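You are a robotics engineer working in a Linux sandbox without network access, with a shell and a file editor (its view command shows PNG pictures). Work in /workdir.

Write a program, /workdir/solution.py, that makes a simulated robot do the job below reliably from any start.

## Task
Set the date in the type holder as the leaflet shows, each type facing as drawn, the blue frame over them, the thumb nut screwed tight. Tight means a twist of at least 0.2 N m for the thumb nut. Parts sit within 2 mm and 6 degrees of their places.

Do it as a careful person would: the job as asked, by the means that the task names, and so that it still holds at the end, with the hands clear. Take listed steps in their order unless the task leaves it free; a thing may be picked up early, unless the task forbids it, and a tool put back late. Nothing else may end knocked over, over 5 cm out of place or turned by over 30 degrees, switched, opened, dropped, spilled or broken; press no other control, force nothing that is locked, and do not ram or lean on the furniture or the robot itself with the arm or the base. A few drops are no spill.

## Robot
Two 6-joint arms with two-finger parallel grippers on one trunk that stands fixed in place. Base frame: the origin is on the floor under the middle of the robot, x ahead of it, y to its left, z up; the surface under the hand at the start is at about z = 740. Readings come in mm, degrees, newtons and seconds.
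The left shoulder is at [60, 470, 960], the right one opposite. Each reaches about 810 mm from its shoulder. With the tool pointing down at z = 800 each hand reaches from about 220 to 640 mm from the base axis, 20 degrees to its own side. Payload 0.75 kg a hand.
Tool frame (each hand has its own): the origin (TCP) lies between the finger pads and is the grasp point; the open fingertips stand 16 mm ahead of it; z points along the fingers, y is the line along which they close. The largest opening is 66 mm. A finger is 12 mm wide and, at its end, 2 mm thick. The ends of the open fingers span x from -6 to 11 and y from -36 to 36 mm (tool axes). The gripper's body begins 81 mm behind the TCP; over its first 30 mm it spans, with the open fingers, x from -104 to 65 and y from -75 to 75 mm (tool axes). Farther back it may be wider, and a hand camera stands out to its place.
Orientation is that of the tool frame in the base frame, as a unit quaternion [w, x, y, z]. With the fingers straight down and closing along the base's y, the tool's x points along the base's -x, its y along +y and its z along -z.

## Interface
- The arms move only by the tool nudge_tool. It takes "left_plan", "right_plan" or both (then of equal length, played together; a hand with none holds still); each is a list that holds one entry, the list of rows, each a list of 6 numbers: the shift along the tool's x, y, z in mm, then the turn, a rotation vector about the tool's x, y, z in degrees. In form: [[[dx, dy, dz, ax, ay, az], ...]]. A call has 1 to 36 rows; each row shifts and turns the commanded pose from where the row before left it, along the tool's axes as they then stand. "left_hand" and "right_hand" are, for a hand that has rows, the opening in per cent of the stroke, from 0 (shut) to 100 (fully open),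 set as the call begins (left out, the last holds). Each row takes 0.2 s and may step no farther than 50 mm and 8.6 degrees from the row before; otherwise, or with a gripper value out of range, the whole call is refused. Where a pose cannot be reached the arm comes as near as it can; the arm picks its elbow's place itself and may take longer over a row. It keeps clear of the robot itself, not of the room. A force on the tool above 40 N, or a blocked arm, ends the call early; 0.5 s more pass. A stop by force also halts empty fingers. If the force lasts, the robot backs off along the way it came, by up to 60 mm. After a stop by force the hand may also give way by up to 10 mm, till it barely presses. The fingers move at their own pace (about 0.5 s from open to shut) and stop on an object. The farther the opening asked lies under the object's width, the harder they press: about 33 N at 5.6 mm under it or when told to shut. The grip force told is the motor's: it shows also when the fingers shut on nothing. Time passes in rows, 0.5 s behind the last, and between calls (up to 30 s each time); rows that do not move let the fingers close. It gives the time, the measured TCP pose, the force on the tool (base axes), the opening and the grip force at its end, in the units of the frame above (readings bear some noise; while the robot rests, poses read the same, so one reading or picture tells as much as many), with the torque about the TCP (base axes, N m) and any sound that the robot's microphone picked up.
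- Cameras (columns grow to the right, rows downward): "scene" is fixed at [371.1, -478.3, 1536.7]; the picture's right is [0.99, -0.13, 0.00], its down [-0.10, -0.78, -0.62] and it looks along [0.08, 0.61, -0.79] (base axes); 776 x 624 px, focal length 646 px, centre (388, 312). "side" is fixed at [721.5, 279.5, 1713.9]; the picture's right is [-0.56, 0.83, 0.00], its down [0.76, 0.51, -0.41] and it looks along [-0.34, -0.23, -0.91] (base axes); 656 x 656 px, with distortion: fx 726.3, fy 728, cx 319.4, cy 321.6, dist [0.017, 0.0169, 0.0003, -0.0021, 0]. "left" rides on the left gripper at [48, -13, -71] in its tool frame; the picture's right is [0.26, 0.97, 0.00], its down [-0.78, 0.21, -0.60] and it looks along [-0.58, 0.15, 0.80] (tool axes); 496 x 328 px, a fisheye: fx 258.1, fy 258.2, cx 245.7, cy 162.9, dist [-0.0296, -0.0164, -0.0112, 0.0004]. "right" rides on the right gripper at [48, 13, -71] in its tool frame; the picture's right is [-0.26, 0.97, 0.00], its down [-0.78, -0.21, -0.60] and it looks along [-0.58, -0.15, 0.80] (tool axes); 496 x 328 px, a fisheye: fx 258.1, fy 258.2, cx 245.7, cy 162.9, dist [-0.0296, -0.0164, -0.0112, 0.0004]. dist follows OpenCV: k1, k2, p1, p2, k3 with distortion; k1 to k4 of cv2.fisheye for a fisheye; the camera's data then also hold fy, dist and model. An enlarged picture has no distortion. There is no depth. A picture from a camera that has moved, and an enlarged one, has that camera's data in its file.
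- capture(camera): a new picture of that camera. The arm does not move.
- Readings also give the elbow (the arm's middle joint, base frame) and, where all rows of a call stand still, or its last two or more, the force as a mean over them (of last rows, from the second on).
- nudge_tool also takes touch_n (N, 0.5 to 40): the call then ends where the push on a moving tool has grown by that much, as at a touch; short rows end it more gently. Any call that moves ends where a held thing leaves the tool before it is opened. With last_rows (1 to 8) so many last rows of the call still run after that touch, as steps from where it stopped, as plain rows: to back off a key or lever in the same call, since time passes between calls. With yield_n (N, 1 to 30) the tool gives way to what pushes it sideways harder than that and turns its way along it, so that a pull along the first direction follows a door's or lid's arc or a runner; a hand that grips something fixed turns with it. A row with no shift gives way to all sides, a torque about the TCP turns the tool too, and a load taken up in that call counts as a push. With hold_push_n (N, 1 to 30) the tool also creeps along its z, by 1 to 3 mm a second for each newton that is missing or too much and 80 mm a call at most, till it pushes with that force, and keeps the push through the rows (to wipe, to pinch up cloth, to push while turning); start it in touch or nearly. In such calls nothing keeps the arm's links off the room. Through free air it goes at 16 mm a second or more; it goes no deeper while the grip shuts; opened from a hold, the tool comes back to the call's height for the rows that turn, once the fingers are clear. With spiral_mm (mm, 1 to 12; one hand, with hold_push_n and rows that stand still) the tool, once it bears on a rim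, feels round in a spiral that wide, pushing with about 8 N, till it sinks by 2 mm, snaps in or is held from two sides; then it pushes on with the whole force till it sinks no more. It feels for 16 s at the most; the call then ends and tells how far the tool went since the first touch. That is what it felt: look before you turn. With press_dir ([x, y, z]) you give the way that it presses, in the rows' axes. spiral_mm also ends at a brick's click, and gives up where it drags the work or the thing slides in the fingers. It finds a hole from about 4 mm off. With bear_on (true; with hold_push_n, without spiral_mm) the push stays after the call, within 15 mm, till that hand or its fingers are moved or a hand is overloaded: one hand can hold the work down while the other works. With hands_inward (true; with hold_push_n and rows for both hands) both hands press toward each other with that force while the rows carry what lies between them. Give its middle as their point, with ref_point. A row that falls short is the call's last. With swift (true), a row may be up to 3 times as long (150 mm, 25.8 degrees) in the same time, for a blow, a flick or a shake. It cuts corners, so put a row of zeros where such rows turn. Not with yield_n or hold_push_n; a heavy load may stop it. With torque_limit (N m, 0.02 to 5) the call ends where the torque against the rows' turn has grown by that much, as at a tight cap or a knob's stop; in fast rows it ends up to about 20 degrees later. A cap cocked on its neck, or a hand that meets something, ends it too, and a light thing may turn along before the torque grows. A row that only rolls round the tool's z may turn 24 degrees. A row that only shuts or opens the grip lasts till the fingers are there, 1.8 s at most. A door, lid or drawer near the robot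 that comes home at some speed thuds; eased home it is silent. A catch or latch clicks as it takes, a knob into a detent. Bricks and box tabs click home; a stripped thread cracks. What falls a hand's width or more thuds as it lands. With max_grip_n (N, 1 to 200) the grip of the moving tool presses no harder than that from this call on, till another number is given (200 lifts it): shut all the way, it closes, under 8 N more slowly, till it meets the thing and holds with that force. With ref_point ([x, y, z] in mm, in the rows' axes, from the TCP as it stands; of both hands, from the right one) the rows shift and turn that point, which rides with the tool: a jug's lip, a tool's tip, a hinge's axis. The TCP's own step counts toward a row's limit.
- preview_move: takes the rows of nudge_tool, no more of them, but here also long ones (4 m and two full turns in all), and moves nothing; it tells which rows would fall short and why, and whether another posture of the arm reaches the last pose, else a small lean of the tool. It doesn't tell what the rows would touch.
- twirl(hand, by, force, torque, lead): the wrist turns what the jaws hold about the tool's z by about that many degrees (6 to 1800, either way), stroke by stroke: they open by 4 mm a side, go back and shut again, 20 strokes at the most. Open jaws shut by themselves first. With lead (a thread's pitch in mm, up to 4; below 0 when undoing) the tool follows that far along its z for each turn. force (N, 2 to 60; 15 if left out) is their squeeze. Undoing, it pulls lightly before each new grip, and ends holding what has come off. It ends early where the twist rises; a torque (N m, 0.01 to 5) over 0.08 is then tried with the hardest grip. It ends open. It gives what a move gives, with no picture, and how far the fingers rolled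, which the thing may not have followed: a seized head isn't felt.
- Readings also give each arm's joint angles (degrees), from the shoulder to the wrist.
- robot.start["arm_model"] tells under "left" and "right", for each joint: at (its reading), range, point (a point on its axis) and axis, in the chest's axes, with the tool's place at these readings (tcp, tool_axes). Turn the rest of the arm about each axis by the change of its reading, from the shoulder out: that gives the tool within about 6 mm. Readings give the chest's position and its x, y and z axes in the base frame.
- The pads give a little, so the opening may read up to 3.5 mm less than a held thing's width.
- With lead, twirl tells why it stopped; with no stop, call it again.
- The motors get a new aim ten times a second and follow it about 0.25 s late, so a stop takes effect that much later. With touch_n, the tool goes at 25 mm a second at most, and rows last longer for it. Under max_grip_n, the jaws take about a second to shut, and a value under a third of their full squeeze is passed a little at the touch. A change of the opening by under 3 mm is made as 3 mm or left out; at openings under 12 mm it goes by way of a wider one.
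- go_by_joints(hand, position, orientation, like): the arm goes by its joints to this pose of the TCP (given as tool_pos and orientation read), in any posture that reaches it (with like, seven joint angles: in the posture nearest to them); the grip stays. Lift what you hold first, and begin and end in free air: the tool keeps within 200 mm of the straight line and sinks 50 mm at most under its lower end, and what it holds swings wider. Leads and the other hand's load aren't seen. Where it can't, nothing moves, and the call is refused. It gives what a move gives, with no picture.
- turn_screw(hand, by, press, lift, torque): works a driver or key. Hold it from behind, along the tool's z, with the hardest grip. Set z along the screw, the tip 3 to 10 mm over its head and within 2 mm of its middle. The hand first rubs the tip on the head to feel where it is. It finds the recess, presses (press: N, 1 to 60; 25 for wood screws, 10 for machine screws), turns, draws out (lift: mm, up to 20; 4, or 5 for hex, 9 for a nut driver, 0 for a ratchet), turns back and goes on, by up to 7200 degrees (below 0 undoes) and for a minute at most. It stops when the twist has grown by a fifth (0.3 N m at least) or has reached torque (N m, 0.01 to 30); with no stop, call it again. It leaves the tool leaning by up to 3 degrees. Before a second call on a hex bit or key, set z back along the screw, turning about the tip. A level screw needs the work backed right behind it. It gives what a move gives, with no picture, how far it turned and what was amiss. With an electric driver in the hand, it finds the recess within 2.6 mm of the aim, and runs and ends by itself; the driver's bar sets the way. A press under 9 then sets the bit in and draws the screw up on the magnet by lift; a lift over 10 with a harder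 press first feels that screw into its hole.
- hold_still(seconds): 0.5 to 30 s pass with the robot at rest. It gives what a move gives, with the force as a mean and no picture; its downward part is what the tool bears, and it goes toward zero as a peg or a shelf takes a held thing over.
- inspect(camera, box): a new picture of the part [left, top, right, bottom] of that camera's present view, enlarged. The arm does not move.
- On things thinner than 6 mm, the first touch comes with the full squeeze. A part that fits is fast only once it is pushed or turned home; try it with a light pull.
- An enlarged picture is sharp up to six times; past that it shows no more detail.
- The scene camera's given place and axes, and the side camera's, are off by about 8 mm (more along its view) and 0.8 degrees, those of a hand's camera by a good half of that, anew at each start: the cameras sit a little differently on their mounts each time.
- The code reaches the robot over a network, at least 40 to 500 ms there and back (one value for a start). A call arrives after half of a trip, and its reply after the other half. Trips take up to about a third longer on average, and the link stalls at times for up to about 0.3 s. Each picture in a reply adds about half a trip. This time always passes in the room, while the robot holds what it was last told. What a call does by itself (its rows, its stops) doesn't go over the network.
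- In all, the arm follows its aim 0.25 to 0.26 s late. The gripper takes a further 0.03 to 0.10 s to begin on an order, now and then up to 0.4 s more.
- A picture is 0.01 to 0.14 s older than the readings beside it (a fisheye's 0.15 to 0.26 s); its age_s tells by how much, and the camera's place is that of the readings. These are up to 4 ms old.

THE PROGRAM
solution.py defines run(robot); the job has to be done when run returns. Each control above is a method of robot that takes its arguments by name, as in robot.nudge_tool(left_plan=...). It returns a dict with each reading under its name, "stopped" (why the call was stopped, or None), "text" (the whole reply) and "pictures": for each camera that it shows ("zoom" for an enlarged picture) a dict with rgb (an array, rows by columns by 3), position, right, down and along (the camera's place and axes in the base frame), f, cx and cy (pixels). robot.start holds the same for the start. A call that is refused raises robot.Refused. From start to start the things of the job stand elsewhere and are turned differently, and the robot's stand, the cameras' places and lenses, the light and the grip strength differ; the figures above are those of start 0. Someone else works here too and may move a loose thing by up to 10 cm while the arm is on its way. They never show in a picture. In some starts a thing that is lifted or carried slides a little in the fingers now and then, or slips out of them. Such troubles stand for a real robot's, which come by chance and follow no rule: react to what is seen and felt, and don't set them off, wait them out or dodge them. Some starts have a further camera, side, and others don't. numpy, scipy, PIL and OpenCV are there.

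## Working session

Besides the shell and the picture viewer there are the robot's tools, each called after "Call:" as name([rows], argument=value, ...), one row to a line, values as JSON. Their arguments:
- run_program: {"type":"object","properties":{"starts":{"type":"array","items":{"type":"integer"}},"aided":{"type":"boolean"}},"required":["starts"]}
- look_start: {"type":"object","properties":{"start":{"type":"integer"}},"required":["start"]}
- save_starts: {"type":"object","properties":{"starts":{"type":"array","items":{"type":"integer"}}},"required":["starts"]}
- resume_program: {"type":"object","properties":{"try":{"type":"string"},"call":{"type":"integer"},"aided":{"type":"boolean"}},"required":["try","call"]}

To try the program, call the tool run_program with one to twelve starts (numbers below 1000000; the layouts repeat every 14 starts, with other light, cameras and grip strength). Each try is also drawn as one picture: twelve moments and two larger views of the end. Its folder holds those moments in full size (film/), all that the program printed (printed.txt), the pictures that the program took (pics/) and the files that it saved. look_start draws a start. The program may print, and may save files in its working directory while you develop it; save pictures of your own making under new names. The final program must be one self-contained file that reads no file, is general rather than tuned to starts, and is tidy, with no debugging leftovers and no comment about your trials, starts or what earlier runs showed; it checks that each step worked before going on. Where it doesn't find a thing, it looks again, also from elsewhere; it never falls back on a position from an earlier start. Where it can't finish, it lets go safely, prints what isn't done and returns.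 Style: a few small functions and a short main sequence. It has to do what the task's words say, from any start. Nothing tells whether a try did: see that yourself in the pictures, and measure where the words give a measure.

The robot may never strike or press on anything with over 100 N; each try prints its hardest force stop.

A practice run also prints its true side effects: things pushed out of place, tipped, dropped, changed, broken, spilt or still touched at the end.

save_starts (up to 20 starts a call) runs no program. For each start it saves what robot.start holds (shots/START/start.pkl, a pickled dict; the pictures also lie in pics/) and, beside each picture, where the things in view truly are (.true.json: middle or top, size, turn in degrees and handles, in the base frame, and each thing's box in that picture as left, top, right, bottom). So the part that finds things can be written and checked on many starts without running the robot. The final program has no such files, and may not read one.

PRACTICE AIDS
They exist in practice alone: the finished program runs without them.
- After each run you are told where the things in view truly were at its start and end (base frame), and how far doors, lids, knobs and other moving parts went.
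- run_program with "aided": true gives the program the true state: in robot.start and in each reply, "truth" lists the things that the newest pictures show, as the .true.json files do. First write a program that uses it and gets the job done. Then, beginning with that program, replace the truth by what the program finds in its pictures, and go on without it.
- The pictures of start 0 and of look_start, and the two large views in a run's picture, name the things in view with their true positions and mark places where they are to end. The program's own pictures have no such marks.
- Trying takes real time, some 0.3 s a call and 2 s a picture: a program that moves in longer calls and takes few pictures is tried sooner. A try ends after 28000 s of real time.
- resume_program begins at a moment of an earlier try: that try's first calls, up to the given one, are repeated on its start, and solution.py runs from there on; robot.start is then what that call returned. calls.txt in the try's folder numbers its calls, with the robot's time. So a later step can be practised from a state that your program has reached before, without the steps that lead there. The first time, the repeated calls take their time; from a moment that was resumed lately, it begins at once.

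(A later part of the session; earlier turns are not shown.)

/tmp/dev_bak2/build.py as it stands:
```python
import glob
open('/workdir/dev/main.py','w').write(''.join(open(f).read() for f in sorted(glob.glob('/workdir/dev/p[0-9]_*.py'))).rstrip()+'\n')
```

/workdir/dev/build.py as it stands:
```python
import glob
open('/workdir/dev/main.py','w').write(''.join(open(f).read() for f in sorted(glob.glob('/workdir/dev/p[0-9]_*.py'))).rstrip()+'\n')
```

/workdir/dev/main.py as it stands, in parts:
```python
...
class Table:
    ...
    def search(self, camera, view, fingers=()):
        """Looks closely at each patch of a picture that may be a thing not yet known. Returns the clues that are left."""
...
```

View /workdir/v/a.png

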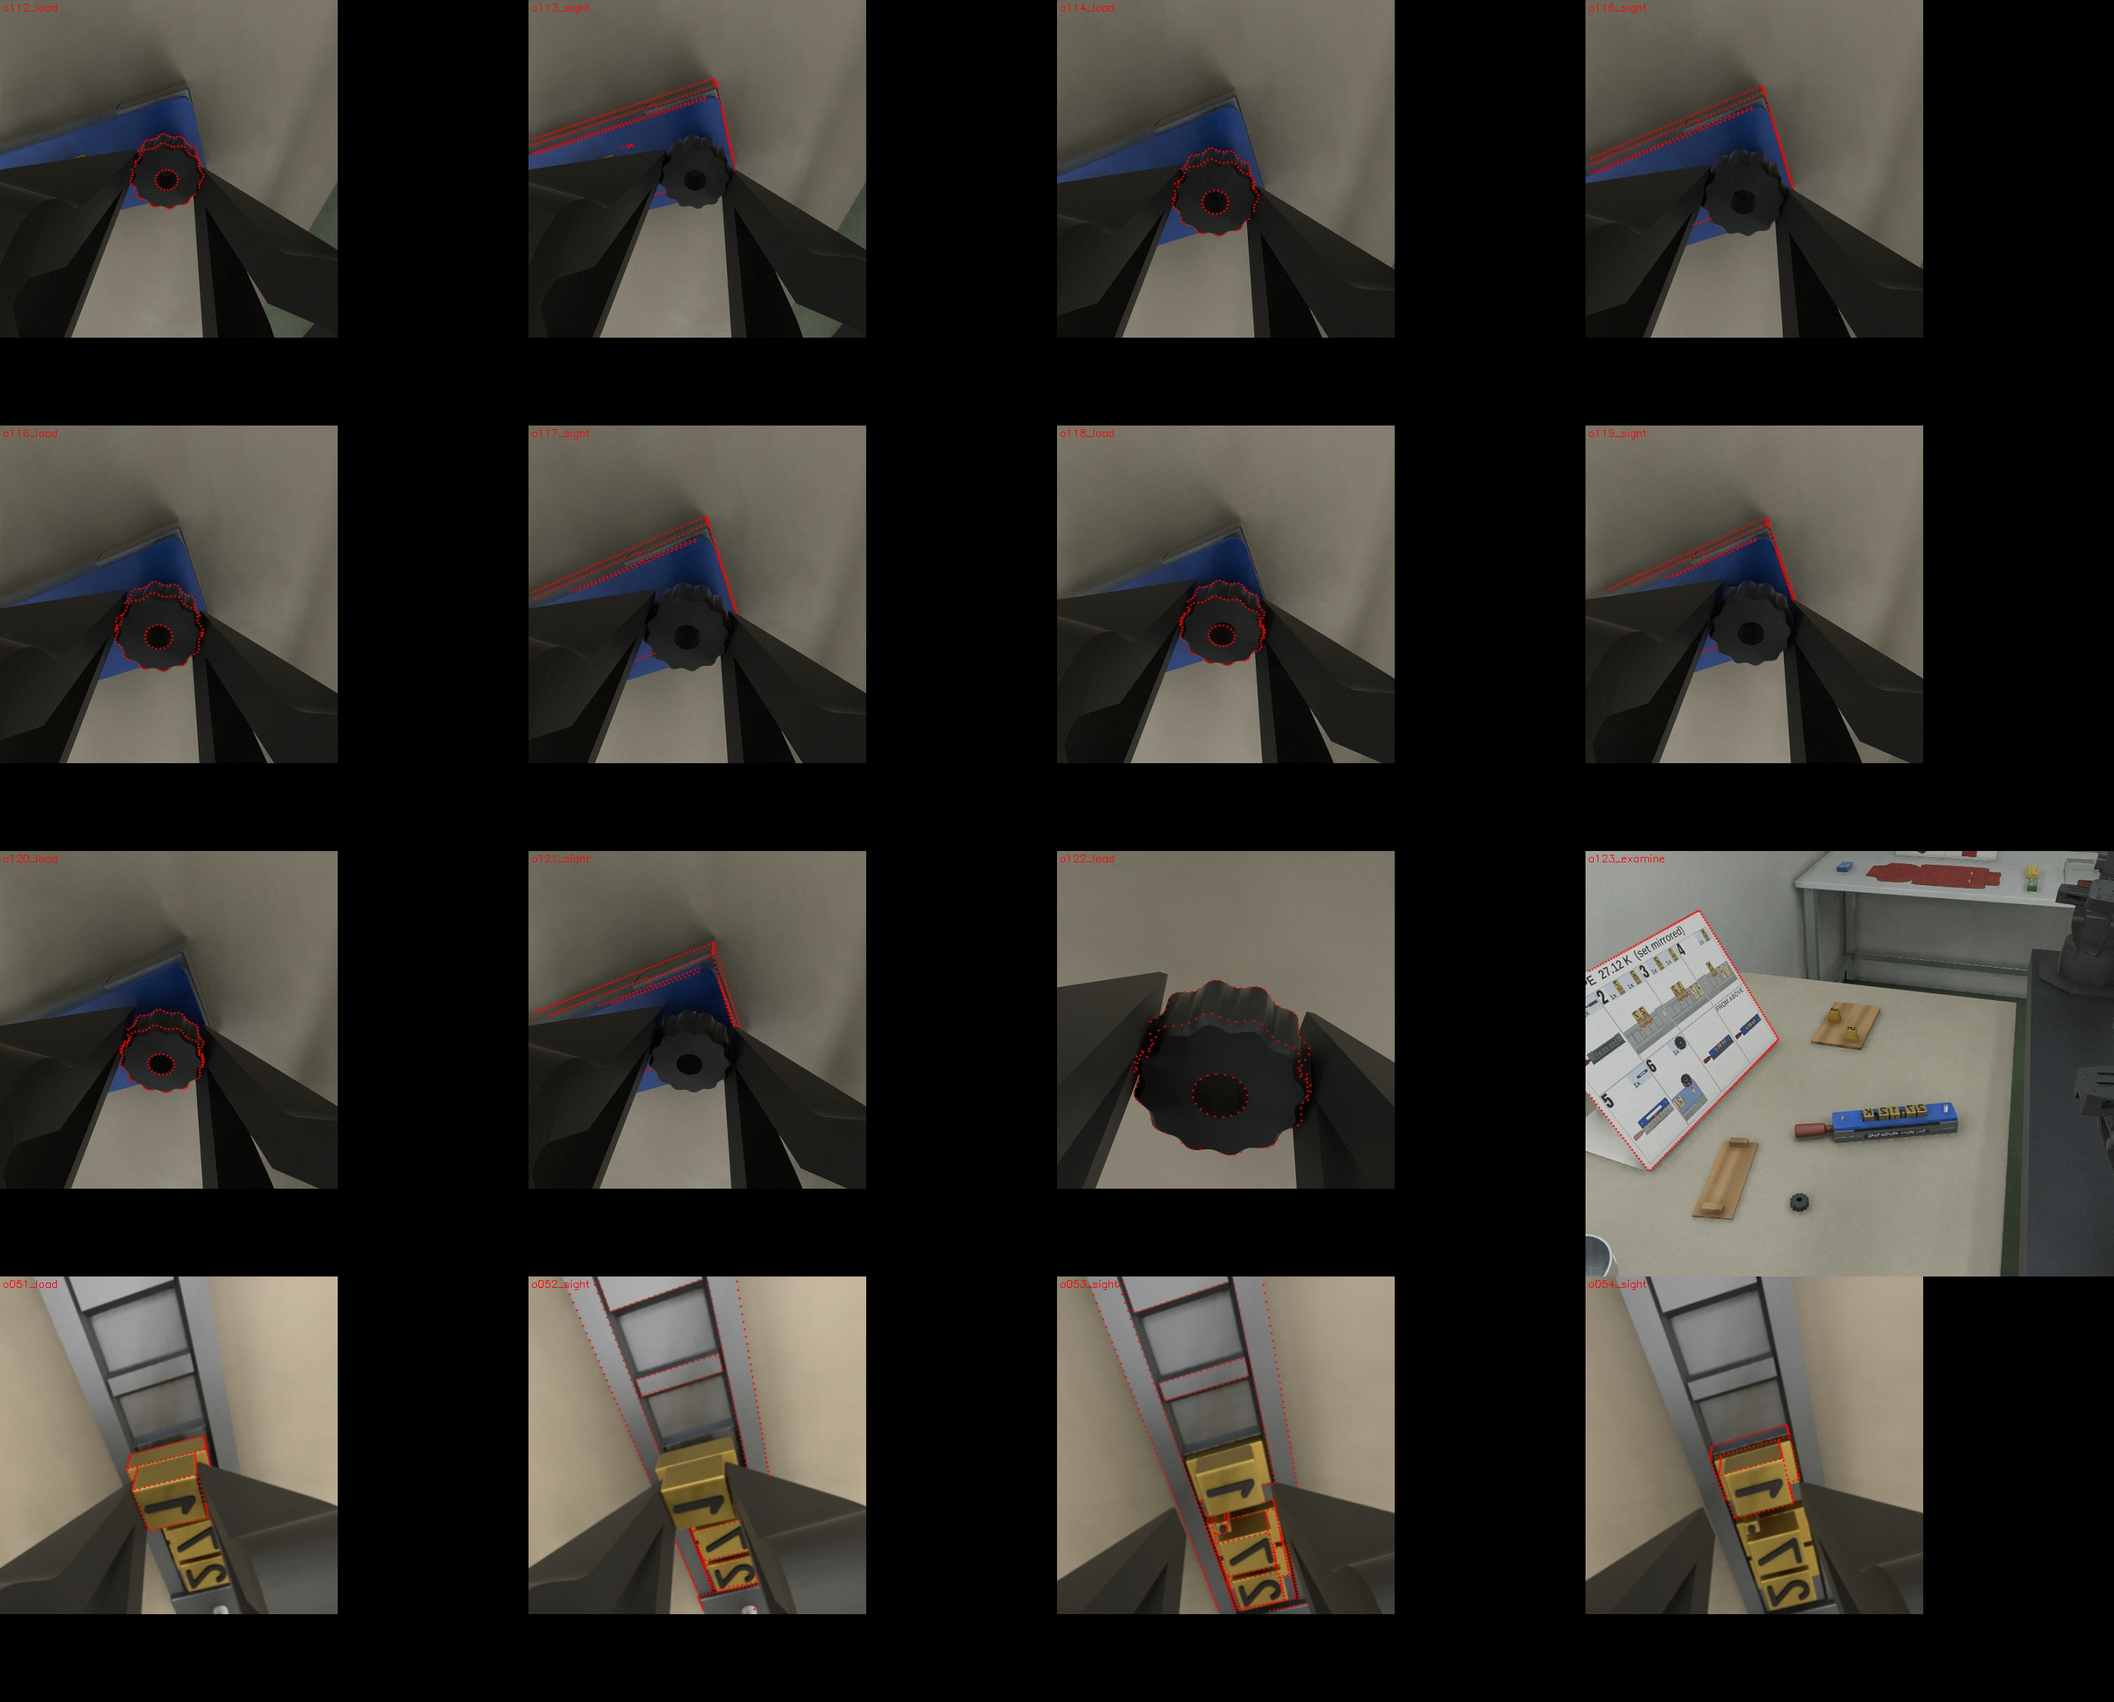

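```bash
cd /workdir; cat > /tmp/s.py <<'E'
import glob,re,numpy as np
for f in sorted(glob.glob('runs/04[1-8]*/log.txt'))+sorted(glob.glob('runs/03[4-9]*/log.txt')):
    part=None;rows=[]
    def flush():
        if rows and (part=='NUT' and (abs(rows[0][0])>10) or max(abs(r[1]) for r in rows[1:] or [(0,0)])>2.5): print(f[5:-8],part,'angle %.0f'%rows[0][0],[r[1] for r in rows],[r[2] for r in rows])
    for l in open(f):
        if ' MOVE ' in l: flush();rows=[];part=l.split()[4] if l.split()[3]=='fit' else None
        m=re.search(r'sight \d+ \w+ shape ([\d.]+) gap ([\d.]+) in tool \[([^\]]*)\] moved \[([^\]]*)\]',l)
        if m and part and (part!='NUT' or float(m[2])<30):
            t=np.array(m[3].split(),float);rows.append((np.degrees(np.arctan2(t[1],-t[0])),float(m[4].split()[2]),float(m[1])))
    flush()
E
python3 /tmp/s.py
```

```text
041_start67 TYPE angle 0 [2.1, -2.6, 1.6, 0.4] [0.89, 0.9, 0.85, 0.82]
045_start129 FRAME angle -131 [0.6, 0.5, -0.6, -4.8] [0.84, 0.9, 0.88, 0.73]
047_start97 FRAME angle 57 [0.5, 1.0, -2.1, 2.8] [0.94, 0.95, 0.96, 0.81]
048_start138 NUT angle -59 [-3.6, -4.9, -13.2, -4.0, 2.7, 0.6, -2.3] [0.83, 0.77, 0.9, 0.87, 0.87, 0.75, 0.58]
034_start68 NUT angle -58 [-0.0, 2.1, -0.9] [0.79, 0.66, 0.7]
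038_start56 FRAME angle -88 [3.3, 2.0, -3.0, 1.0, 0.1] [0.88, 0.86, 0.91, 0.87, 0.79]
```

```bash
cd /workdir/dev; ls; grep -n "20 \* (1 - tool" p5_plan.py; wc -l p*.py; cat final.py
```

```text
__pycache__
build.py
ed.py
exp_full.py
fD.pkl
final.py
fit_finger.py
fit_holder.py
fit_parts.py
fl.py
flip_test.py
hv.pkl
hv2.pkl
id0.pkl
id22.pkl
kin.py
lg.sh
main.py
mock.py
p1_geom.py
p2_vision.py
p3_arm.py
p4_survey.py
p5_plan.py
p6_work.py
p7_main.py
percept.py
py
s0.py
s1.py
s2.py
s3.py
sol_wrap.py
t1.py
t2.py
t3.py
t4.py
t5.py
t6.py
t7.py
tv.pkl
u1.py
u2.py
u3.py
u4.py
util.py
v1.py
vis.py
wrap.py
wrapper_solution.py
136:                price += 20 * (1 - tool[:3, 0] @ seat[:3, 0]) + max(arm.joints_for(tool)[5], 0) / 20
  320 p1_geom.py
  206 p2_vision.py
  262 p3_arm.py
  230 p4_survey.py
  219 p5_plan.py
  277 p6_work.py
  157 p7_main.py
   10 percept.py
 1681 total
"""writes the self-contained solution: main.py without the notes"""
import re,subprocess
subprocess.run(['python3','/workdir/dev/build.py'])
s=''.join(l for l in open('/workdir/dev/main.py') if not re.match(r'\s*note\(',l))
assert 'note(' not in s
compile(s,'s','exec');open('/workdir/solution.py','w').write(s)
```

```bash
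cd /workdir/dev; cat p5_plan.py
```

```text
# ---------------------------------------------------------------- grasps and plans

class Grasp(NamedTuple):
    tool: np.ndarray  # the tool's pose in the frame of the held thing
    width: float
    opening: int
    price: float
    skew: float = 0.0  # how far the closing fingers turn the thing

    @property
    def approach(self):
        return turn(z=self.skew) @ self.tool


class Plan(NamedTuple):
    arm: Arm
    grasp: Grasp
    target: np.ndarray
    price: float


def grasps_at(point, yaws, tilts, depth, width, price=0, skew=0, cant=0):
    """Grasps whose fingertips reach a depth past a point, tilted about the line along which they close.

    For the sake of reach they may also be skewed about the upright or canted toward one finger.
    """
    return [Grasp(shift(*point) @ turn(z=yaw) @ turn(y=180 + tilt) @ turn(x=cant) @ shift(-1, 0, depth - TIP),
                  width, round(width + 15 + abs(skew) / 3.5), price, skew) for yaw in yaws for tilt in tilts]


def resting(shape, attitude):
    """A part that is turned so, with its middle over the origin and its lowest corner level with it."""
    x, y, _ = carry(attitude, [shape.middle])[0]
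    return shift(-x, -y, -carry(attitude, shape.corners)[:, 2].min()) @ attitude


def type_grasps():
    """By the head, by the flat sides, skewed for far places, and by the foot or end to end for a fallen type."""
    grasps = grasps_at((0, 0, 23), (0, 180), UPRIGHT, 5.3, 19.3) + grasps_at((0, 0, 23), (0, 180), LEANING, 2, 19.3)
    grasps += grasps_at((0, 0, 16), (90, 270), UPRIGHT + LEANING + UPTURNED, 3, 15.4, 2)
    for skew, (yaw, width) in itertools.product((13, -13, 27, -27), ((0, 19.3), (90, 15.1))):
        grasps += grasps_at((0, 0, 23.5), (yaw, yaw + 180), (40, -40, 50, -50), 6, width, 30 + abs(skew), skew)
    grasps += grasps_at((0, 0, 7), (0, 180), UPTURNED, 2, 27.4, 10)
    for lie in LYING[TYPE][:4]:
        grasps += [g._replace(tool=inv(lie) @ g.tool) for g in grasps_at(lie[:3, 3] * UP, (0, 180), (0, 25, -25), 3, 29.5, 40)]
    return grasps


def frame_grasps():
    """Across the frame, or by one bar if it lies askew. The fingertips come down to its underside."""
    grasps = []
    for x, tilt, cant in itertools.product((0, 15, -15, 30, -30), (*UPRIGHT, 30, -30), (0, 2.5, -2.5)):
        height = 5 * np.sin(np.radians(abs(tilt))) + 21 * np.sin(np.radians(abs(cant)))
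        grasps += grasps_at((x, 0, height), (0, 180), [tilt], 0, 41.4, abs(x) + abs(tilt) / 2 + 6 * abs(cant), cant=cant)
    for x, y, tilt in itertools.product((0, 25, -25), (16, -16), (0, 15, -15, 30, -30)):
        grasps += grasps_at((x, y, 5 * np.sin(np.radians(abs(tilt)))), (0, 180), [tilt], 0, 9.5, 40 + abs(x) + abs(tilt) / 2)
    return grasps


UPRIGHT, LEANING, UPTURNED = ([s * tilt for tilt in range(least, most + 1, 10) for s in (1, -1)[:1 + bool(tilt)]]
                              for least, most in ((0, 20), (30, 70), (80, 150)))
# How parts may be let go on a side, and upright. A type may also be tipped so little that it rights itself.
LYING = {TYPE: [resting(TYPE, turn(x=x) @ turn(z=z)) for x in (90, 110) for z in (90, 270, 0, 180)],
         NUT: [resting(NUT, turn(x=90) @ twin) for twin in NUT.twins]}
STANDING = {TYPE: [resting(TYPE, turn(*way)) for way in ((0, 0), (0, 17), (0, -17), (25, 0), (-25, 0))], NUT: [np.eye(4)]}
GRASPS = {
    TYPE: type_grasps(),
    FRAME: frame_grasps(),
    NUT: grasps_at((0, 0, 6), range(0, 360, 30), UPRIGHT + LEANING + UPTURNED, 2.5, 27),
    HOLDER: [grasp for x in (0, 30, -30, 60, -60, 90, -90)
             for grasp in grasps_at((x, 0, 12), (0, 180), range(-50, 51, 10), 3, 47.6, abs(x) / 3)],
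}
VIEWS = np.array([turn(z=yaw) @ turn(y=180 + tilt) @ shift(back / 5, 0, -back)
                  for yaw in range(0, 360, 15) for tilt in (0, 20, -20, 40, -40) for back in (110, 160, 220, 300)])
CARRY, STAND_OFF = 62.0, 55.0  # how high things are carried; from how far the hand first looks at them


def lean(tools):
    return np.degrees(np.arccos(np.clip(-tools[..., 2, 2], -1, 1)))


def strain(arm, tools, least=8):
    """A price for holding the tool at each pose and just above it; infinite with less than the least leeway."""
    read = arm.as_read(tools)
    spare = np.minimum(leeway(arm.side, read), leeway(arm.side, shift(z=CARRY) @ read) + 6)
    price = 1.5 * np.maximum(24 - spare, 0) + 30 * np.maximum(8 - spare, 0) + 0.3 * lean(tools)
    return np.where((spare > least) & (lean(tools) < 56), price, np.inf)


def crowding(tool, gap, things):
    """A price for how near the open hand comes to things on its way in and out. It may only brush a small part."""
    hand, poses = hand_shape(round(gap)), np.array([tool @ shift(z=-back) for back in (0, 25, STAND_OFF)])
    large = clearance(hand, poses, [thing for thing in things if thing.shape not in (TYPE, NUT)]).min()
    room = min(large, clearance(hand, poses, [thing for thing in things if thing.shape in (TYPE, NUT)]).min())
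    berth = clearance(hand, poses, [thing for thing in things if thing.shape is LEAFLET], 0).min()
    trespass = max(10 - clearance(BODY, tool[None], [OTHER_KIT], 0)[0], 0)
    price = 4 * max(9 - room, 0) + 60 * max(2 - room, 0) + 30 - berth + 15 * trespass
    return price if large > 2 and room > -3 else np.inf


def cheapest(plans):
    return sorted((plan for plan in plans if plan and plan.price < np.inf), key=lambda plan: plan.price)


def viewpoint(arm, point, heading, things):
    """The best place to look at a point from, with the fingers to both sides of a heading."""
    tools = shift(*point) @ VIEWS
    prices = strain(arm, tools) + 0.2 * norm(VIEWS[:, :3, 3]) + 40 * np.abs(tools[:, :3, 1] @ heading)
    for k in np.argsort(prices)[:np.isfinite(prices).sum()]:
        if clearance(hand_shape(STROKE), tools[k:k + 1], [*things, OTHER_KIT])[0] > 25:
            return Plan(arm, None, tools[k], prices[k])


def takes(arms, thing, others):
    """The ways to take a thing, cheapest first."""
    plans, grasps = [], GRASPS.get(thing.shape, GRASPS[HOLDER])
    tools = thing.pose @ np.array([grasp.approach for grasp in grasps])
    for arm in arms:
        for grasp, tool, price in zip(grasps, tools, strain(arm, tools, 0)):
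            if price < np.inf:
                price += grasp.price + crowding(tool, grasp.opening, others) + 25 * arm.setbacks[id(grasp)]
                plans.append(Plan(arm, grasp, None, price))
    return cheapest(plans)


def fittings(arms, step, holder, others):
    """The ways to fit a step's part, cheapest first. Their targets are in the holder's frame."""
    plans, seat, nut = [], holder.pose @ step.seat, step.shape is NUT
    if nut and rolling_room(seat[None], others)[0] < 3:
        return []
    for arm, grasp, twin in itertools.product(arms, GRASPS[step.shape], step.shape.twins):
        tool = seat @ twin @ grasp.tool
        if lean(tool) < (1 if nut else 21) and grasp.width > 18 and strain(arm, tool) < np.inf:
            price = strain(arm, tool) + 0.7 * lean(tool) + crowding(tool, grasp.width + 8, others)
            if nut:  # the camera should look along the holder, and the wrist have some way to roll
                price += 20 * (1 - tool[:3, 0] @ seat[:3, 0]) + max(arm.joints_for(tool)[5], 0) / 20
            plans.append(Plan(arm, grasp, step.seat @ twin, price))
    return cheapest(plans)


def rolling_room(seats, others):
    """How far the hand stays from the stand, and from near the leaflet, as it rolls right round over each seat."""
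    tools = seats[:, None] @ np.array(attitudes(range(0, 360, 20))) @ GRASPS[NUT][0].tool
    leaflets = [Thing(LEAFLET, thing.pose @ shift(y=-10)) for thing in others if thing.shape is LEAFLET]
    return clearance(hand_shape(40), tools.reshape(-1, 4, 4), leaflets, 0).reshape(len(seats), -1).min(1)


def direct_plans(ways_in, ways_out):
    """The ways to take a part and fit it with the same grasp."""
    return [b._replace(price=a.price + b.price) for a in ways_in for b in ways_out if a.arm is b.arm and a.grasp is b.grasp]


def staging_plan(thing, ways_in, onward, others, spots, lie=np.eye(4)):
    """The cheapest way to set a part down, lying so, on one of the free spots where one of the onward ways can take it."""
    ways_in = [way for way in ways_in if lean(lie @ way.grasp.tool) < 56][:40]
    if not (ways_in and onward and len(spots)):
        return None
    turns, best = np.array(attitudes(range(0, 360, 20))), Plan(None, None, None, np.inf)
    poses = (np.array([shift(x, y, TABLE) for x, y, _ in spots])[:, None] @ turns).reshape(-1, 4, 4)
    places = np.repeat(spots[:, 2] + 0.03 * norm(spots[:, :2] - thing.middle[:2]), len(turns)) + 0.6 * apart(lie, np.eye(4))[1]
    places[np.abs(carry(poses, thing.shape.corners)[..., 1]).max(1) > SIDE - 40] = np.inf
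    nexts = np.array([strain(way.arm, poses @ way.grasp.tool) + way.price + way.grasp.price for way in onward])
    prices = np.array([way.price + strain(way.arm, poses @ lie @ way.grasp.tool) for way in ways_in]) + places + nexts.min(0)
    for i, k in zip(*np.unravel_index(np.argsort(prices, axis=None)[:400], prices.shape)):
        if prices[i, k] >= best.price - 3:
            break
        way, then, target = ways_in[i], onward[nexts[:, k].argmin()], poses[k] @ lie
        price = prices[i, k] + crowding(target @ way.grasp.tool, way.grasp.opening + 10, others)
        price += crowding(poses[k] @ then.grasp.tool, then.grasp.opening + 10, others)
        if price < best.price and clearance(thing.shape, target[None], others, 0)[0] > 12:
            best = way._replace(target=target, price=price)
    return best if best.arm else None


def from_above(arms, shape):
    """Plain ways to take a part up again. They are dear, since it may then have to be set down once more."""
    return [Plan(arm, GRASPS[shape][0], None, 150) for arm in arms]


def turning(arms, shape, lie, goals):
    """The ways to take a part that was let go lying so, such that it can be let go as one of the goals lies."""
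    def serves(grasp):
        tools = shift(450, 0, TABLE) @ np.array(goals) @ grasp.tool
        return any(crowding(tool, grasp.opening, []) < np.inf for tool in tools if lean(tool) < 51)
    lie = resting(shape, levelled(lie, lie[:3, 3]))
    grasps = [grasp for grasp in GRASPS[shape] if lean(lie @ grasp.tool) < 51 and not grasp.skew and serves(grasp)]
    return [Plan(arm, grasp._replace(tool=lie @ grasp.tool), None, 150) for arm in arms for grasp in grasps]


def between(A, B, steps):
    """Poses from A to B, both included, with the origin on a straight line."""
    twist = as_vector(B @ inv(A))[3:]
    return np.array([placed(turn(*twist * k) @ A, A[:3, 3] + (B - A)[:3, 3] * k) for k in np.linspace(0, 1, steps + 1)])


def drag_plan(arms, holder, steps, next_arms, others):
    """The cheapest way to drag the holder to where the next step can be done by its arms, best also the later ones."""
    moves = np.array(list(itertools.product(range(-195, 61, 15), range(-165, 166, 15), range(-60, 61, 12))))
    poses = np.array([placed(turn(z=a) @ holder.pose, holder.pose[:3, 3] + (x, y, 0)) for x, y, a in moves])
    prices = 0.12 * norm(moves[:, :2]) + 0.2 * np.abs(moves[:, 2])
    for k, step in enumerate(steps):
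        tools = [poses @ step.seat @ turn(z=a) @ GRASPS[step.shape][0].tool for a in (0, 180)]
        price = np.min([strain(arm, tool) for arm in (arms if k else next_arms) for tool in tools], axis=0)
        prices += np.minimum(price, 40) if k else 2 * price
    prices[(np.abs(carry(poses, HOLDER.corners)[..., 1]).max(1) > SIDE) | (norm(moves) < 25)] = np.inf
    ways, plans = takes(arms, holder, others)[:12], []
    berth = min(12, clearance(HOLDER, holder.pose[None], others, 0)[0] - 1)
    for k in np.argsort(prices)[:1500]:
        if prices[k] == np.inf or len(plans) > 40:
            break
        if min(clearance(HOLDER, poses[k:k + 1], others, 0)[0], rolling_room(poses[k:k + 1] @ STEPS[-1].seat, others)[0]) > 14:
            path = between(holder.pose, poses[k], 12)
            for way in ways if clearance(HOLDER, path, others, 0).min() > berth else ():
                tools = path @ way.grasp.tool
                price = strain(way.arm, tools).max() + max(crowding(tool, STROKE, others) for tool in tools[4::4])
                plans += cheapest([way._replace(target=poses[k], price=way.price + prices[k] + price)])
    return min(plans, key=lambda plan: plan.price, default=None)
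```

```bash
cd /workdir/dev; sed -i 's/price += 20 \* (1 - tool\[:3, 0\] @ seat\[:3, 0\])/price += 60 * (1 - tool[:3, 0] @ seat[:3, 0])/' p5_plan.py; grep -n "60 \* (1 - tool" p5_plan.py; python3 build.py; cat t6.py; cat p6_work.py p7_main.py
```

```text
136:                price += 60 * (1 - tool[:3, 0] @ seat[:3, 0]) + max(arm.joints_for(tool)[5], 0) / 20
from s0 import *
import sys,collections
LEAF=[(784,116,-76),(719,-41,-88),(790,10,-94.5),(755,-130,-94),(775,48,-82),(807,155,-108),(777,108,-86),(797,-29,-102),(782,60,-98),(746,25,-85),(744,49,-72),(858,-25,-77),(810,0,-97.5),(774,58,-94)]
def dummy(side,rng=None):
    a=Arm.__new__(Arm);a.side=side;a.twist=np.eye(4);a.offset=np.zeros(3);a.setbacks=collections.Counter()
    if rng is not None: a.twist=turn(*rng.normal(0,2.3,3));a.offset=rng.normal(0,4,3)
    return a
def world(s,rng=None):
    T=Table.__new__(Table);T.done=0;T.wary=False;T.arms=[dummy(k,rng) for k in SHOULDER]
    x,y,a=LEAF[s];T.things=known(s)+[Thing(LEAFLET,shift(x,y,TABLE)@turn(z=a))]
    T.all(HOLDER)[0].shape=assembly(0)
    def spots():
        g=true_spots(T.things);return g[((g[:,0]-270)%30==0)|((g[:,1]+400)%30==5)][::1]
    T.free_spots=spots
    return T
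def play(T,upto=7):
    out=[];L=T.all(LEAFLET)
    for _ in range(25):
        if T.done==upto: break
        try: move,t,plan=next_move(T)
        except Failed: out.append(f'NOWAY{T.done}');break
        target=T.holder.pose@plan.target if move in(fit,tighten) else plan.target
        tools=np.array([(t.pose if move is not tighten else target)@plan.grasp.tool,target@plan.grasp.tool])
        lf=clearance(hand_shape(40),tools,L,0).min()
        out.append(f"{t.glyph or fmt(t.shape)[:2]}{dict(fit='',set_down='~' if target[2,2]>.9 else '_',drag='DRAG',tighten='T')[move.__name__]}{plan.arm.side[0].upper()}{plan.price:.0f}/{lean(tools[0]):.0f}/{lean(tools[1]):.0f}"+(f'!{lf:.0f}' if lf<30 else ''))
        if move is drag: out[-1]+=str(as_vector(inv(t.pose)@plan.target)[[0,1,5]].round())
        if move in(drag,set_down): t.pose=plan.target
        else:
            h=T.holder;T.tick_off(t);T.things.append(Thing(assembly(T.done),h.pose))
    else: out.append('ENDLESS')
    return out
if __name__=='__main__':
  seed=int(os.environ.get('SEED',0))
  for s in (map(int,sys.argv[1:]) if sys.argv[1:] else range(14)):
    T=world(s,np.random.default_rng(seed*100+s) if seed else None);t0=time.time()
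    v=[viewpoint(a,carry(T.holder.pose,[(0,0,20)])[0],T.holder.pose[:3,0],T.things) for a in T.arms]
    out=[f'V{p.price:.0f}/{lean(p.target):.0f}' if p else 'NOVIEW' for p in v]+play(T)
    print(s,f'{time.time()-t0:.0f}s',' '.join(out),flush=True)
# ---------------------------------------------------------------- handling the parts

def take_bearing(arm, holder, others):
    """Finds how far the tool's true pose is from its reading, by a good look at the holder."""
    point, arm.landmark = carry(holder.pose, [(0, 0, 20)])[0], holder.pose
    if view := viewpoint(arm, point, holder.pose[:3, 0], others + [holder]):
        arm.grip(STROKE)
        arm.travel(view.target, others + [holder])
        picture = arm.look(point, 150)
        pose, found = locate(picture, holder.shape, holder.pose, 45, [arm.fingers, *others])
        if found > 0.7:
            arm.register(pose, holder.pose)
        note("sight", holder.shape, found, arm, picture, pose, [arm.fingers, *others])
        note("BEARING", arm.side, found, view.price, lean(view.target), norm(view.target[:3, 3] - point), arm.offset, as_vector(arm.twist)[3:])
        arm.park(others + [holder])


def spot(picture, thing, span, blockers):
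    """Finds a thing near its pose, as locate does. One that stood level still does, unless the picture says otherwise."""
    pose, found = thing.pose, 0.0
    if abs(thing.pose[2, 2]) > 0.99:
        pose, found = locate(picture, thing.shape, levelled(thing.pose, thing.middle), span, blockers, LEVEL)
    if found < 0.85 and thing.shape in (TYPE, FRAME, NUT):
        tilted = locate(picture, thing.shape, thing.pose, span, blockers)
        pose, found = tilted if tilted[1] > found + 0.08 else (pose, found)
    return pose, found


def sight(arm, thing, others, span, point, radius):
    """Finds a resting thing, and the load, in the hand camera's picture of what lies within a radius of a point."""
    picture = arm.look(point, radius)
    blockers = [arm.fingers] + ([find_load(arm, picture)] if arm.load else []) + others
    pose, found = spot(picture, thing, span, blockers)
    note("sight", thing.shape, found, arm, picture, pose, blockers, thing.pose)
    if found < 0.6 or apart(pose, thing.pose)[1] > 20 or abs(Thing(thing.shape, pose).middle - thing.middle)[2] > 22:
        raise Failed("a part is not where it was")
    if thing.glyph and span > 5:
        glyph, upright = read_glyph(picture, pose, blockers)
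        if glyph and (glyph != thing.glyph or apart(upright, pose)[1] > 90):
            raise Failed("a type is not the one expected")
    thing.pose = pose
    return picture


def find_load(arm, picture):
    """Measures how the load lies in the fingers; returns it with its pose in the room."""
    shape, expected = arm.load.shape, arm.pose @ arm.load.pose
    pose, found = fit_edges(picture, shape, expected, [arm.fingers], 7, LEVEL if shape is NUT else FREE)
    if found < (0.7 if shape is NUT else 0.8):
        poses = [arm.pose @ shift(z=8) @ turn(y=a) @ shift(z=d - 8) @ arm.load.pose for a in range(-24, 25, 6) for d in (-4, 0, 4)]
        starts, shrink = slide_onto_edges(picture, shape, poses, 8, [arm.fingers], 4)
        slipped = [fit_edges(picture, shape, start, [arm.fingers], 3 * shrink + 2) for start in starts]
        pose, found = max([fit for fit in slipped if fit[1] > found + 0.06], key=lambda fit: fit[1], default=(pose, found))
    note("load", shape, found, arm, picture, pose, [arm.fingers])
    if found < 0.55:
        raise Failed("the part is not in the fingers as it should be")
    arm.load.pose = inv(arm.pose) @ pose
    return Thing(shape, pose)


def take(arm, thing, plan, others):
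    """Brings the open fingers round a thing, looking at it on the way, and shuts them."""
    def tool(back):
        return thing.pose @ plan.grasp.approach @ shift(z=-back)

    def look(span, margin):
        sight(arm, thing, others, span, tool(-10)[:3, 3], min(thing.shape.radius, 70) + margin)
    planned = thing.middle
    arm.grip(plan.grasp.opening + 8)
    arm.travel(shift(z=15) @ tool(STAND_OFF), others + [thing])
    look(30, 35)
    if norm(thing.middle - planned) > 22 and strain(arm, tool(0)) + crowding(tool(0), plan.grasp.opening, others) == np.inf:
        raise Failed("a part has been moved")
    arm.glide(tool(26))
    look(7, 10)
    arm.grip(plan.grasp.opening)
    arm.settle(tool(22), 1.5)
    arm.glide(tool(3), 5)
    look(4, 8)
    arm.settle(tool(0), 0.8, tries=5)
    if apart(arm.pose, tool(0))[0] > 9:
        raise Failed("the hand did not get to the part")
    arm.grip(0)
    note("grip", arm.gap, plan.grasp.width, as_vector(inv(tool(0)) @ arm.pose))
    if not plan.grasp.width - 2.5 < arm.gap < plan.grasp.opening - 12:
        raise Failed("the fingers did not close on the part as planned")
    seen, centred = inv(arm.pose) @ thing.pose, inv(plan.grasp.tool)
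    return Thing(thing.shape, placed(centred, seen[:3, 3] * [1, 0, 1] + centred[:3, 3] * [0, 1, 0]), thing.glyph)


def fetch(arm, thing, plan, others):
    arm.setbacks[id(plan.grasp)] += 1
    arm.load, arm.origin = take(arm, thing, plan, others), thing.pose
    arm.setbacks[id(plan.grasp)] -= 1
    lift(arm)


def lift(arm):
    """Raises the load to the height at which it is carried."""
    lowest = carry(arm.pose @ arm.load.pose, arm.load.shape.corners)[:, 2].min()
    arm.glide(shift(z=max(TABLE + CARRY - lowest, 5)) @ arm.pose)


def lower(arm, pose):
    """Lowers the load slowly toward a pose; returns where its origin came to rest."""
    path = between(arm.pose, pose @ inv(arm.load.pose), int(apart(arm.pose @ arm.load.pose, pose)[0] / 2.5) + 1)
    arm.follow([arm.joints_for(tool) for tool in path[1:]], learn=False)
    return (arm.pose @ arm.load.pose)[:3, 3]


def let_go(arm, extra):
    """Opens the fingers a little and draws them back."""
    arm.relax()
    arm.grip(arm.gap + extra)
    arm.load = None
    arm.glide(arm.pose @ shift(z=-30), 6)


def set_down(arm, pose, others):
    """Carries the load to a pose on the table and leaves it there."""
    arm.travel(shift(z=CARRY) @ pose @ inv(arm.load.pose), others)
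    with contextlib.suppress(Failed):
        find_load(arm, arm.look(carry(arm.pose, [(0, 0, 14)])[0], min(arm.load.shape.radius, 70) + 8))
    arm.settle(shift(z=18) @ pose @ inv(arm.load.pose), 2.0, tries=3)
    for depth in (7, 14, 21, 28):
        above = lower(arm, shift(z=-depth) @ pose)[2] - pose[2, 3]
        note("set down", depth, above)
        if above > 4.5 - depth:
            break
    if above > 14:
        raise Failed("the part did not come down on the table")
    let_go(arm, 15)


def hover(arm, holder, seat, height, within):
    """Steers the load, by sight, to a height above its seat in the holder."""
    near = False
    for _ in range(5):
        arm.settle(holder.pose @ shift(z=height) @ seat @ inv(arm.load.pose), within, arm.load.pose[:3, 3], 5)
        if near:
            return
        sight_seat(arm, holder, seat, height, 4)
        distance, angle = apart(holder.pose @ shift(z=height) @ seat, arm.pose @ arm.load.pose)
        near = distance < 4 * within + 1 and angle < 2 * within + 1
        note("hover", height, as_vector(inv(holder.pose @ shift(z=height) @ seat) @ arm.pose @ arm.load.pose))
    raise Failed("the hand did not come to rest over the holder")


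def sight_seat(arm, holder, seat, height, span):
    point = (holder.pose @ seat)[:3, 3] + UP * (10 + height / 2)
    sight(arm, holder, [], span, point, (75 if arm.load.shape is FRAME else 46) + span)


def press_home(arm, seat):
    """Lowers the load into its seat step by step; if it catches, the hand feels round once. Tells whether it got there."""
    height, felt = (arm.pose @ arm.load.pose)[2, 3] - seat[2, 3], False
    for _ in range(9):
        before, height = height, lower(arm, shift(z=max(height - 7.5, -5)) @ seat)[2] - seat[2, 3]
        caught = height > before - 2.5
        note("press", height, as_vector(inv(seat) @ arm.pose @ arm.load.pose))
        if height < (1 if not caught else 2.2 if arm.load.shape is NUT else 4):
            return True
        if caught and felt:
            break
        if caught:
            arm.feel_round()
            x, y, z = (arm.pose @ arm.load.pose)[:3, 3]
            seat, height, felt = placed(seat, (x, y, seat[2, 3])), z - seat[2, 3], True
    return False


def fit(arm, holder, seat, others):
    """Carries the load to the holder, lowers it into its seat and lets go."""
    shape = arm.load.shape
    entry = {TYPE: 14, FRAME: 21, NUT: 8}[shape]
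    arm.travel(holder.pose @ shift(z=entry + 30) @ seat @ inv(arm.load.pose), others)
    sight_seat(arm, holder, seat, entry + 22, 30)
    hover(arm, holder, seat, entry + 22, 1.3)
    for _ in range(3):
        hover(arm, holder, seat, entry, 0.7)
        if press_home(arm, holder.pose @ seat):
            break
        arm.glide(holder.pose @ shift(z=entry + 3) @ seat @ inv(arm.load.pose), 4)
    else:
        raise Failed("the part did not go into its seat")
    if shape is NUT:
        arm.screw()
    let_go(arm, 9)


def check_seat(arm, holder, step):
    """Looks whether the part that was just let go sits in its seat."""
    shape, seat = step.shape, step.seat
    part = Thing(shape, holder.pose @ seat)
    picture = sight(arm, holder, [part], 6, part.middle, 85 if shape is FRAME else 50)
    part.pose, found = spot(picture, Thing(shape, holder.pose @ seat), 3, [arm.fingers, holder])
    note("sight", part.shape, found, arm, picture, part.pose, [arm.fingers, holder], holder.pose @ seat)
    if found < 0.5 or not sits(part, holder.pose @ seat):
        raise Failed("the part does not sit in its seat")


def sits(part, seat):
    """Whether a part is in its seat. The nut may be anywhere along the stud."""
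    aside, above, angle = {TYPE: (3, 4.5, 6), FRAME: (3, 4.5, 2), NUT: (15, 14, 30)}[part.shape]
    miss = part.middle - Thing(part.shape, seat).middle
    turned = min(apart(part.pose @ twin, seat)[1] for twin in part.shape.twins)
    return norm(miss[:2]) < aside and abs(miss[2]) < above and turned < angle


def drag(arm, holder, plan, others):
    """Slides the holder over the table to another place."""
    take(arm, holder, plan, others)
    distance, angle = apart(holder.pose, plan.target)
    path = between(holder.pose, plan.target, int(max(distance / 5, angle / 2)) + 1) @ inv(holder.pose) @ arm.pose
    arm.haul(path[1:])
    note("dragged", apart(arm.pose, path[-1]))
    let_go(arm, 18)


def grip_nut(arm, nut):
    """Winds the open hand back and grips the nut on the stud, centred and square to its lobes."""
    arm.follow(list(np.linspace(arm.q, [*arm.q[:5], -145], 5)[1:]), learn=False)
    picture = arm.look(nut.middle, 28)
    pose, found = locate(picture, NUT, nut.pose, 8, [arm.fingers], LEVEL)
    note("sight", NUT, found, arm, picture, pose, [arm.fingers], nut.pose)
    if found < 0.5:
        raise Failed("the nut is not on the stud")
    nut.pose = levelled(pose, pose[:3, 3])
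    tools = [nut.pose @ twin @ GRASPS[NUT][0].tool for twin in NUT.twins]
    arm.settle(min(tools, key=lambda tool: apart(tool, arm.pose)[1]), 0.7, tries=5)
    arm.grip(0)
    if not 24 < arm.gap < 29:
        raise Failed("the fingers did not close on the nut")


def nip_up(arm, nut):
    """Grips the nut afresh and turns it by small steps till it is tight or the fingers ride over its lobes. Returns the twist."""
    friction = arm.roll()
    grip_nut(arm, nut)
    twists, gaps = [0], [arm.gap]
    while len(twists) < 15 and max(twists) < TIGHT and gaps[-1] < min(gaps) + 0.6:
        twists.append(arm.roll() - friction)
        gaps.append(arm.gap)
    note("nip", friction, np.round(twists, 2).tolist(), gaps, arm.reply[arm.side + "_grip_force"])
    arm.grip(41)
    return max(twists)


def tighten(arm, holder, plan, others):
    """Runs the nut down stroke by stroke till it is snug, then nips it up. Tells whether it did.

    A nut that only ever spins is left in the fingers, to be taken off again.
    """
    def look(span, radius):
        point = carry(holder.pose, [(STUD_X / 2, 0, FRAME_SEAT)])[0]
        sight(arm, holder, [Thing(NUT, holder.pose @ plan.target)], span, point, radius)
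    tool = plan.target @ plan.grasp.tool
    arm.grip(41)
    arm.travel(holder.pose @ shift(z=STAND_OFF + 15) @ tool, others)
    look(30, 110)
    arm.settle(holder.pose @ shift(z=20) @ tool, 1.5)
    look(7, 80)
    nut, snug = Thing(NUT, holder.pose @ plan.target), []
    for _ in range(14):
        grip_nut(arm, nut)
        snug.append(arm.screw())
        note("stroke", nut.pose[2, 3] - holder.pose[2, 3] - NUT_SEAT, snug[-1], arm.gap, arm.q[5], arm.reading[:3, 3], arm.reply[arm.side + "_contact_force"])
        arm.grip(41)
        if snug[-1] and nip_up(arm, nut) > ENOUGH and nut.pose[2, 3] - holder.pose[2, 3] < NUT_SEAT + 4.5:
            return True
    if any(snug):
        raise Failed("the nut did not get tight")
    grip_nut(arm, nut)
    arm.load, arm.origin = Thing(NUT, inv(arm.pose) @ nut.pose), nut.pose
    return False


# ---------------------------------------------------------------- the job

def candidates(table):
    """The loose parts that the next step may use, sure ones if there are any. A fallen type may prove to be one."""
    parts = table.all(table.step.shape)
    parts = ([part for part in parts if part.glyph == table.step.glyph]
             or [part for part in parts if not part.glyph and part.pose[2, 2] < 0.9])
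    return [part for part in parts if not part.doubted] or parts


def views(table):
    """Where to look from: near the doubted parts and the clues, near the holder, and then all over the table."""
    parts = sorted(table.all(table.step.shape), key=lambda part: not part.glyph)
    clues = sorted(table.clues, key=lambda point: norm(point[:2] - (400, 0)))[:2]
    unknown = [Thing(UNKNOWN, shift(x, y, TABLE)) for x, y, _ in clues]
    points = [part.middle for part in parts if part.doubted] + clues
    for point in points + [thing.middle for thing in table.all(assembly(table.done))]:
        yield from cheapest(viewpoint(arm, point, np.zeros(3), table.things + unknown) for arm in table.arms)[:1]
    for x, y in ((420, -260), (420, 260), (400, -40), (300, -380), (300, 120)):
        yield Plan(table.arms[y < 0], None, shift(x, y, TABLE + 200) @ turn(y=180), 0)


def look_around(table):
    """Looks with the hands' cameras till the holder and the next part are known for sure."""
    for view in views(table):
        if table.holder and not all(part.doubted for part in candidates(table)):
            break
        view.arm.grip(STROKE)
        view.arm.travel(view.target, table.things)
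        note("LOOK", view.arm.side, as_vector(view.target))
        table.search(view.arm.side, view.arm.look(), [view.arm.fingers])
        view.arm.park(table.things)
    if not (table.holder and candidates(table)):
        raise Failed("a part was not found")


def look_over(table):
    """Brings what is known of the table, and each arm's bearing, up to date."""
    table.survey()
    if not table.holder:
        look_around(table)
    for arm in 2 * table.arms:
        if table.holder and (arm.landmark is None or apart(arm.landmark, table.holder.pose)[0] > 15):
            take_bearing(arm, table.holder, table.besides(table.holder))
            table.survey()
    look_around(table)


def stagings(table, part, ways_in, ways_out):
    """The ways to set a part down better, cheapest first: upright, else on a side, else as it lies but with more room."""
    def plans(lies, goals=None):
        return cheapest(staging_plan(part, ways_in, turning(table.arms, shape, lie, goals) if goals else onward,
                                     table.besides(part), spots, lie) for lie in lies)
    shape, spots, onward = part.shape, table.free_spots(), ways_out[:12] + from_above(table.arms, part.shape)
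    if shape is FRAME or part.pose[2, 2] > 0.9:
        return plans([np.eye(4)])
    return (plans(STANDING[shape]) or plans(LYING[shape], STANDING[shape])
            or plans([resting(shape, levelled(part.pose, part.middle))], LYING[shape]))


def next_move(table):
    """The next move, its thing and its plan: to fit the part, else to set it down better, else to drag the holder."""
    step, holder, arms, moves = table.step, table.holder, table.arms, []
    for part in candidates(table):
        ways_in, ways_out = takes(arms, part, table.besides(part)), fittings(arms, step, holder, table.besides(part))
        if ways_out and step.shape is NUT and sits(part, holder.pose @ step.seat):
            return tighten, part, ways_out[0]
        moves += [(plan.price, fit, part, plan) for plan in direct_plans(ways_in, ways_out) if part.glyph == step.glyph]
        if ways_in and ways_out and all(price > 100 for price, *_ in moves):
            moves += [(plan.price + 40, set_down, part, plan) for plan in stagings(table, part, ways_in, ways_out)]
    if moves:
        return min(moves, key=lambda move: move[0])[1:]
    if any(takes(arms, part, [thing for thing in table.besides(part) if thing is not holder]) for part in candidates(table)):
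        next_arms = {way.arm for way in ways_in if step.shape is FRAME} or arms
        if plan := drag_plan(arms, holder, STEPS[table.done:], next_arms, table.besides(holder)):
            return drag, holder, plan
    raise Failed("there is no way to reach the part and its seat")


def advance(table):
    """Looks at the table and makes one move toward the next step."""
    look_over(table)
    holder, step = table.holder, table.step
    for part in candidates(table):
        if step.shape is not NUT and part.glyph == step.glyph and sits(part, holder.pose @ step.seat):
            return table.tick_off(part)
    move, thing, plan = next_move(table)
    note("MOVE", table.done, move.__name__, thing.shape, thing.glyph, thing.middle, plan.arm.side, plan.price, lean(thing.pose @ plan.grasp.tool), plan.grasp.width, as_vector(plan.target))
    arm = plan.arm
    others = table.things = table.besides(thing)
    if move is drag:
        return drag(arm, holder, plan, others)
    if move is not tighten:
        fetch(arm, thing, plan, others)
        if move is set_down:
            set_down(arm, plan.target, others)
            table.nut_top = plan.target[:3, 2] if step.shape is NUT else UP
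            return
        fit(arm, holder, plan.target, others)
    if step.shape is not NUT:
        check_seat(arm, holder, step)
    elif not tighten(arm, holder, plan, others):
        slid_down = arm.origin[2, 3] - holder.pose[2, 3] < NUT_SEAT + 3
        table.nut_top = -UP if slid_down else UP
        raise Failed("the nut is upside down" if slid_down else "the nut does not take the thread")
    table.tick_off(thing)


def withdraw(arm, table):
    """Sets down what the hand still holds, frees the fingers and parks the arm."""
    if arm.load:
        arm.relax()
    if arm.load and arm.gap > 6:
        lift(arm)
        way = Plan(arm, Grasp(inv(arm.load.pose), arm.gap, arm.gap + 15, 0), None, 0)
        load = Thing(arm.load.shape, arm.pose @ arm.load.pose)
        plan = staging_plan(load, [way], from_above(table.arms, load.shape), table.things, table.free_spots())
        set_down(arm, plan.target if plan else arm.origin, table.things)
    arm.load = None
    if arm.reply[arm.side + "_grip_force"] > 5:
        let_go(arm, 14)
    if arm.pose[2, 3] < TABLE + 95:
        arm.glide(shift(z=TABLE + 100 - arm.pose[2, 3]) @ arm.pose)
    if not arm.calibrated:
        arm.grip(STROKE)
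        arm.calibrate()
    arm.park(table.things)


def attempt(table, action):
    """Does something and tells whether it went well. If not, all that was known is checked again later."""
    try:
        action(table)
        return True
    except (Failed, table.robot.Refused, ValueError, IndexError) as trouble:
        note("FAILED", str(trouble))
        print(f"Setback: {trouble}.")
        table.view, table.wary = None, True
        for arm in table.arms:
            if not arm.parked:
                arm.forget()
        return False


def clear_hands(table):
    for arm in table.arms:
        if not arm.parked:
            withdraw(arm, table)


def run(robot):
    table, tries = Table(robot), collections.Counter()
    while any(attempt(table, clear_hands) for _ in range(4)) and table.done < len(STEPS) and tries[table.done] < 16:
        tries[table.done] += 1
        attempt(table, advance)
    left = [step.name for step in STEPS[table.done:]]
    print("Not done: " + ", ".join(left) if left else "The date is set, the frame is on and the nut is tight.")
```

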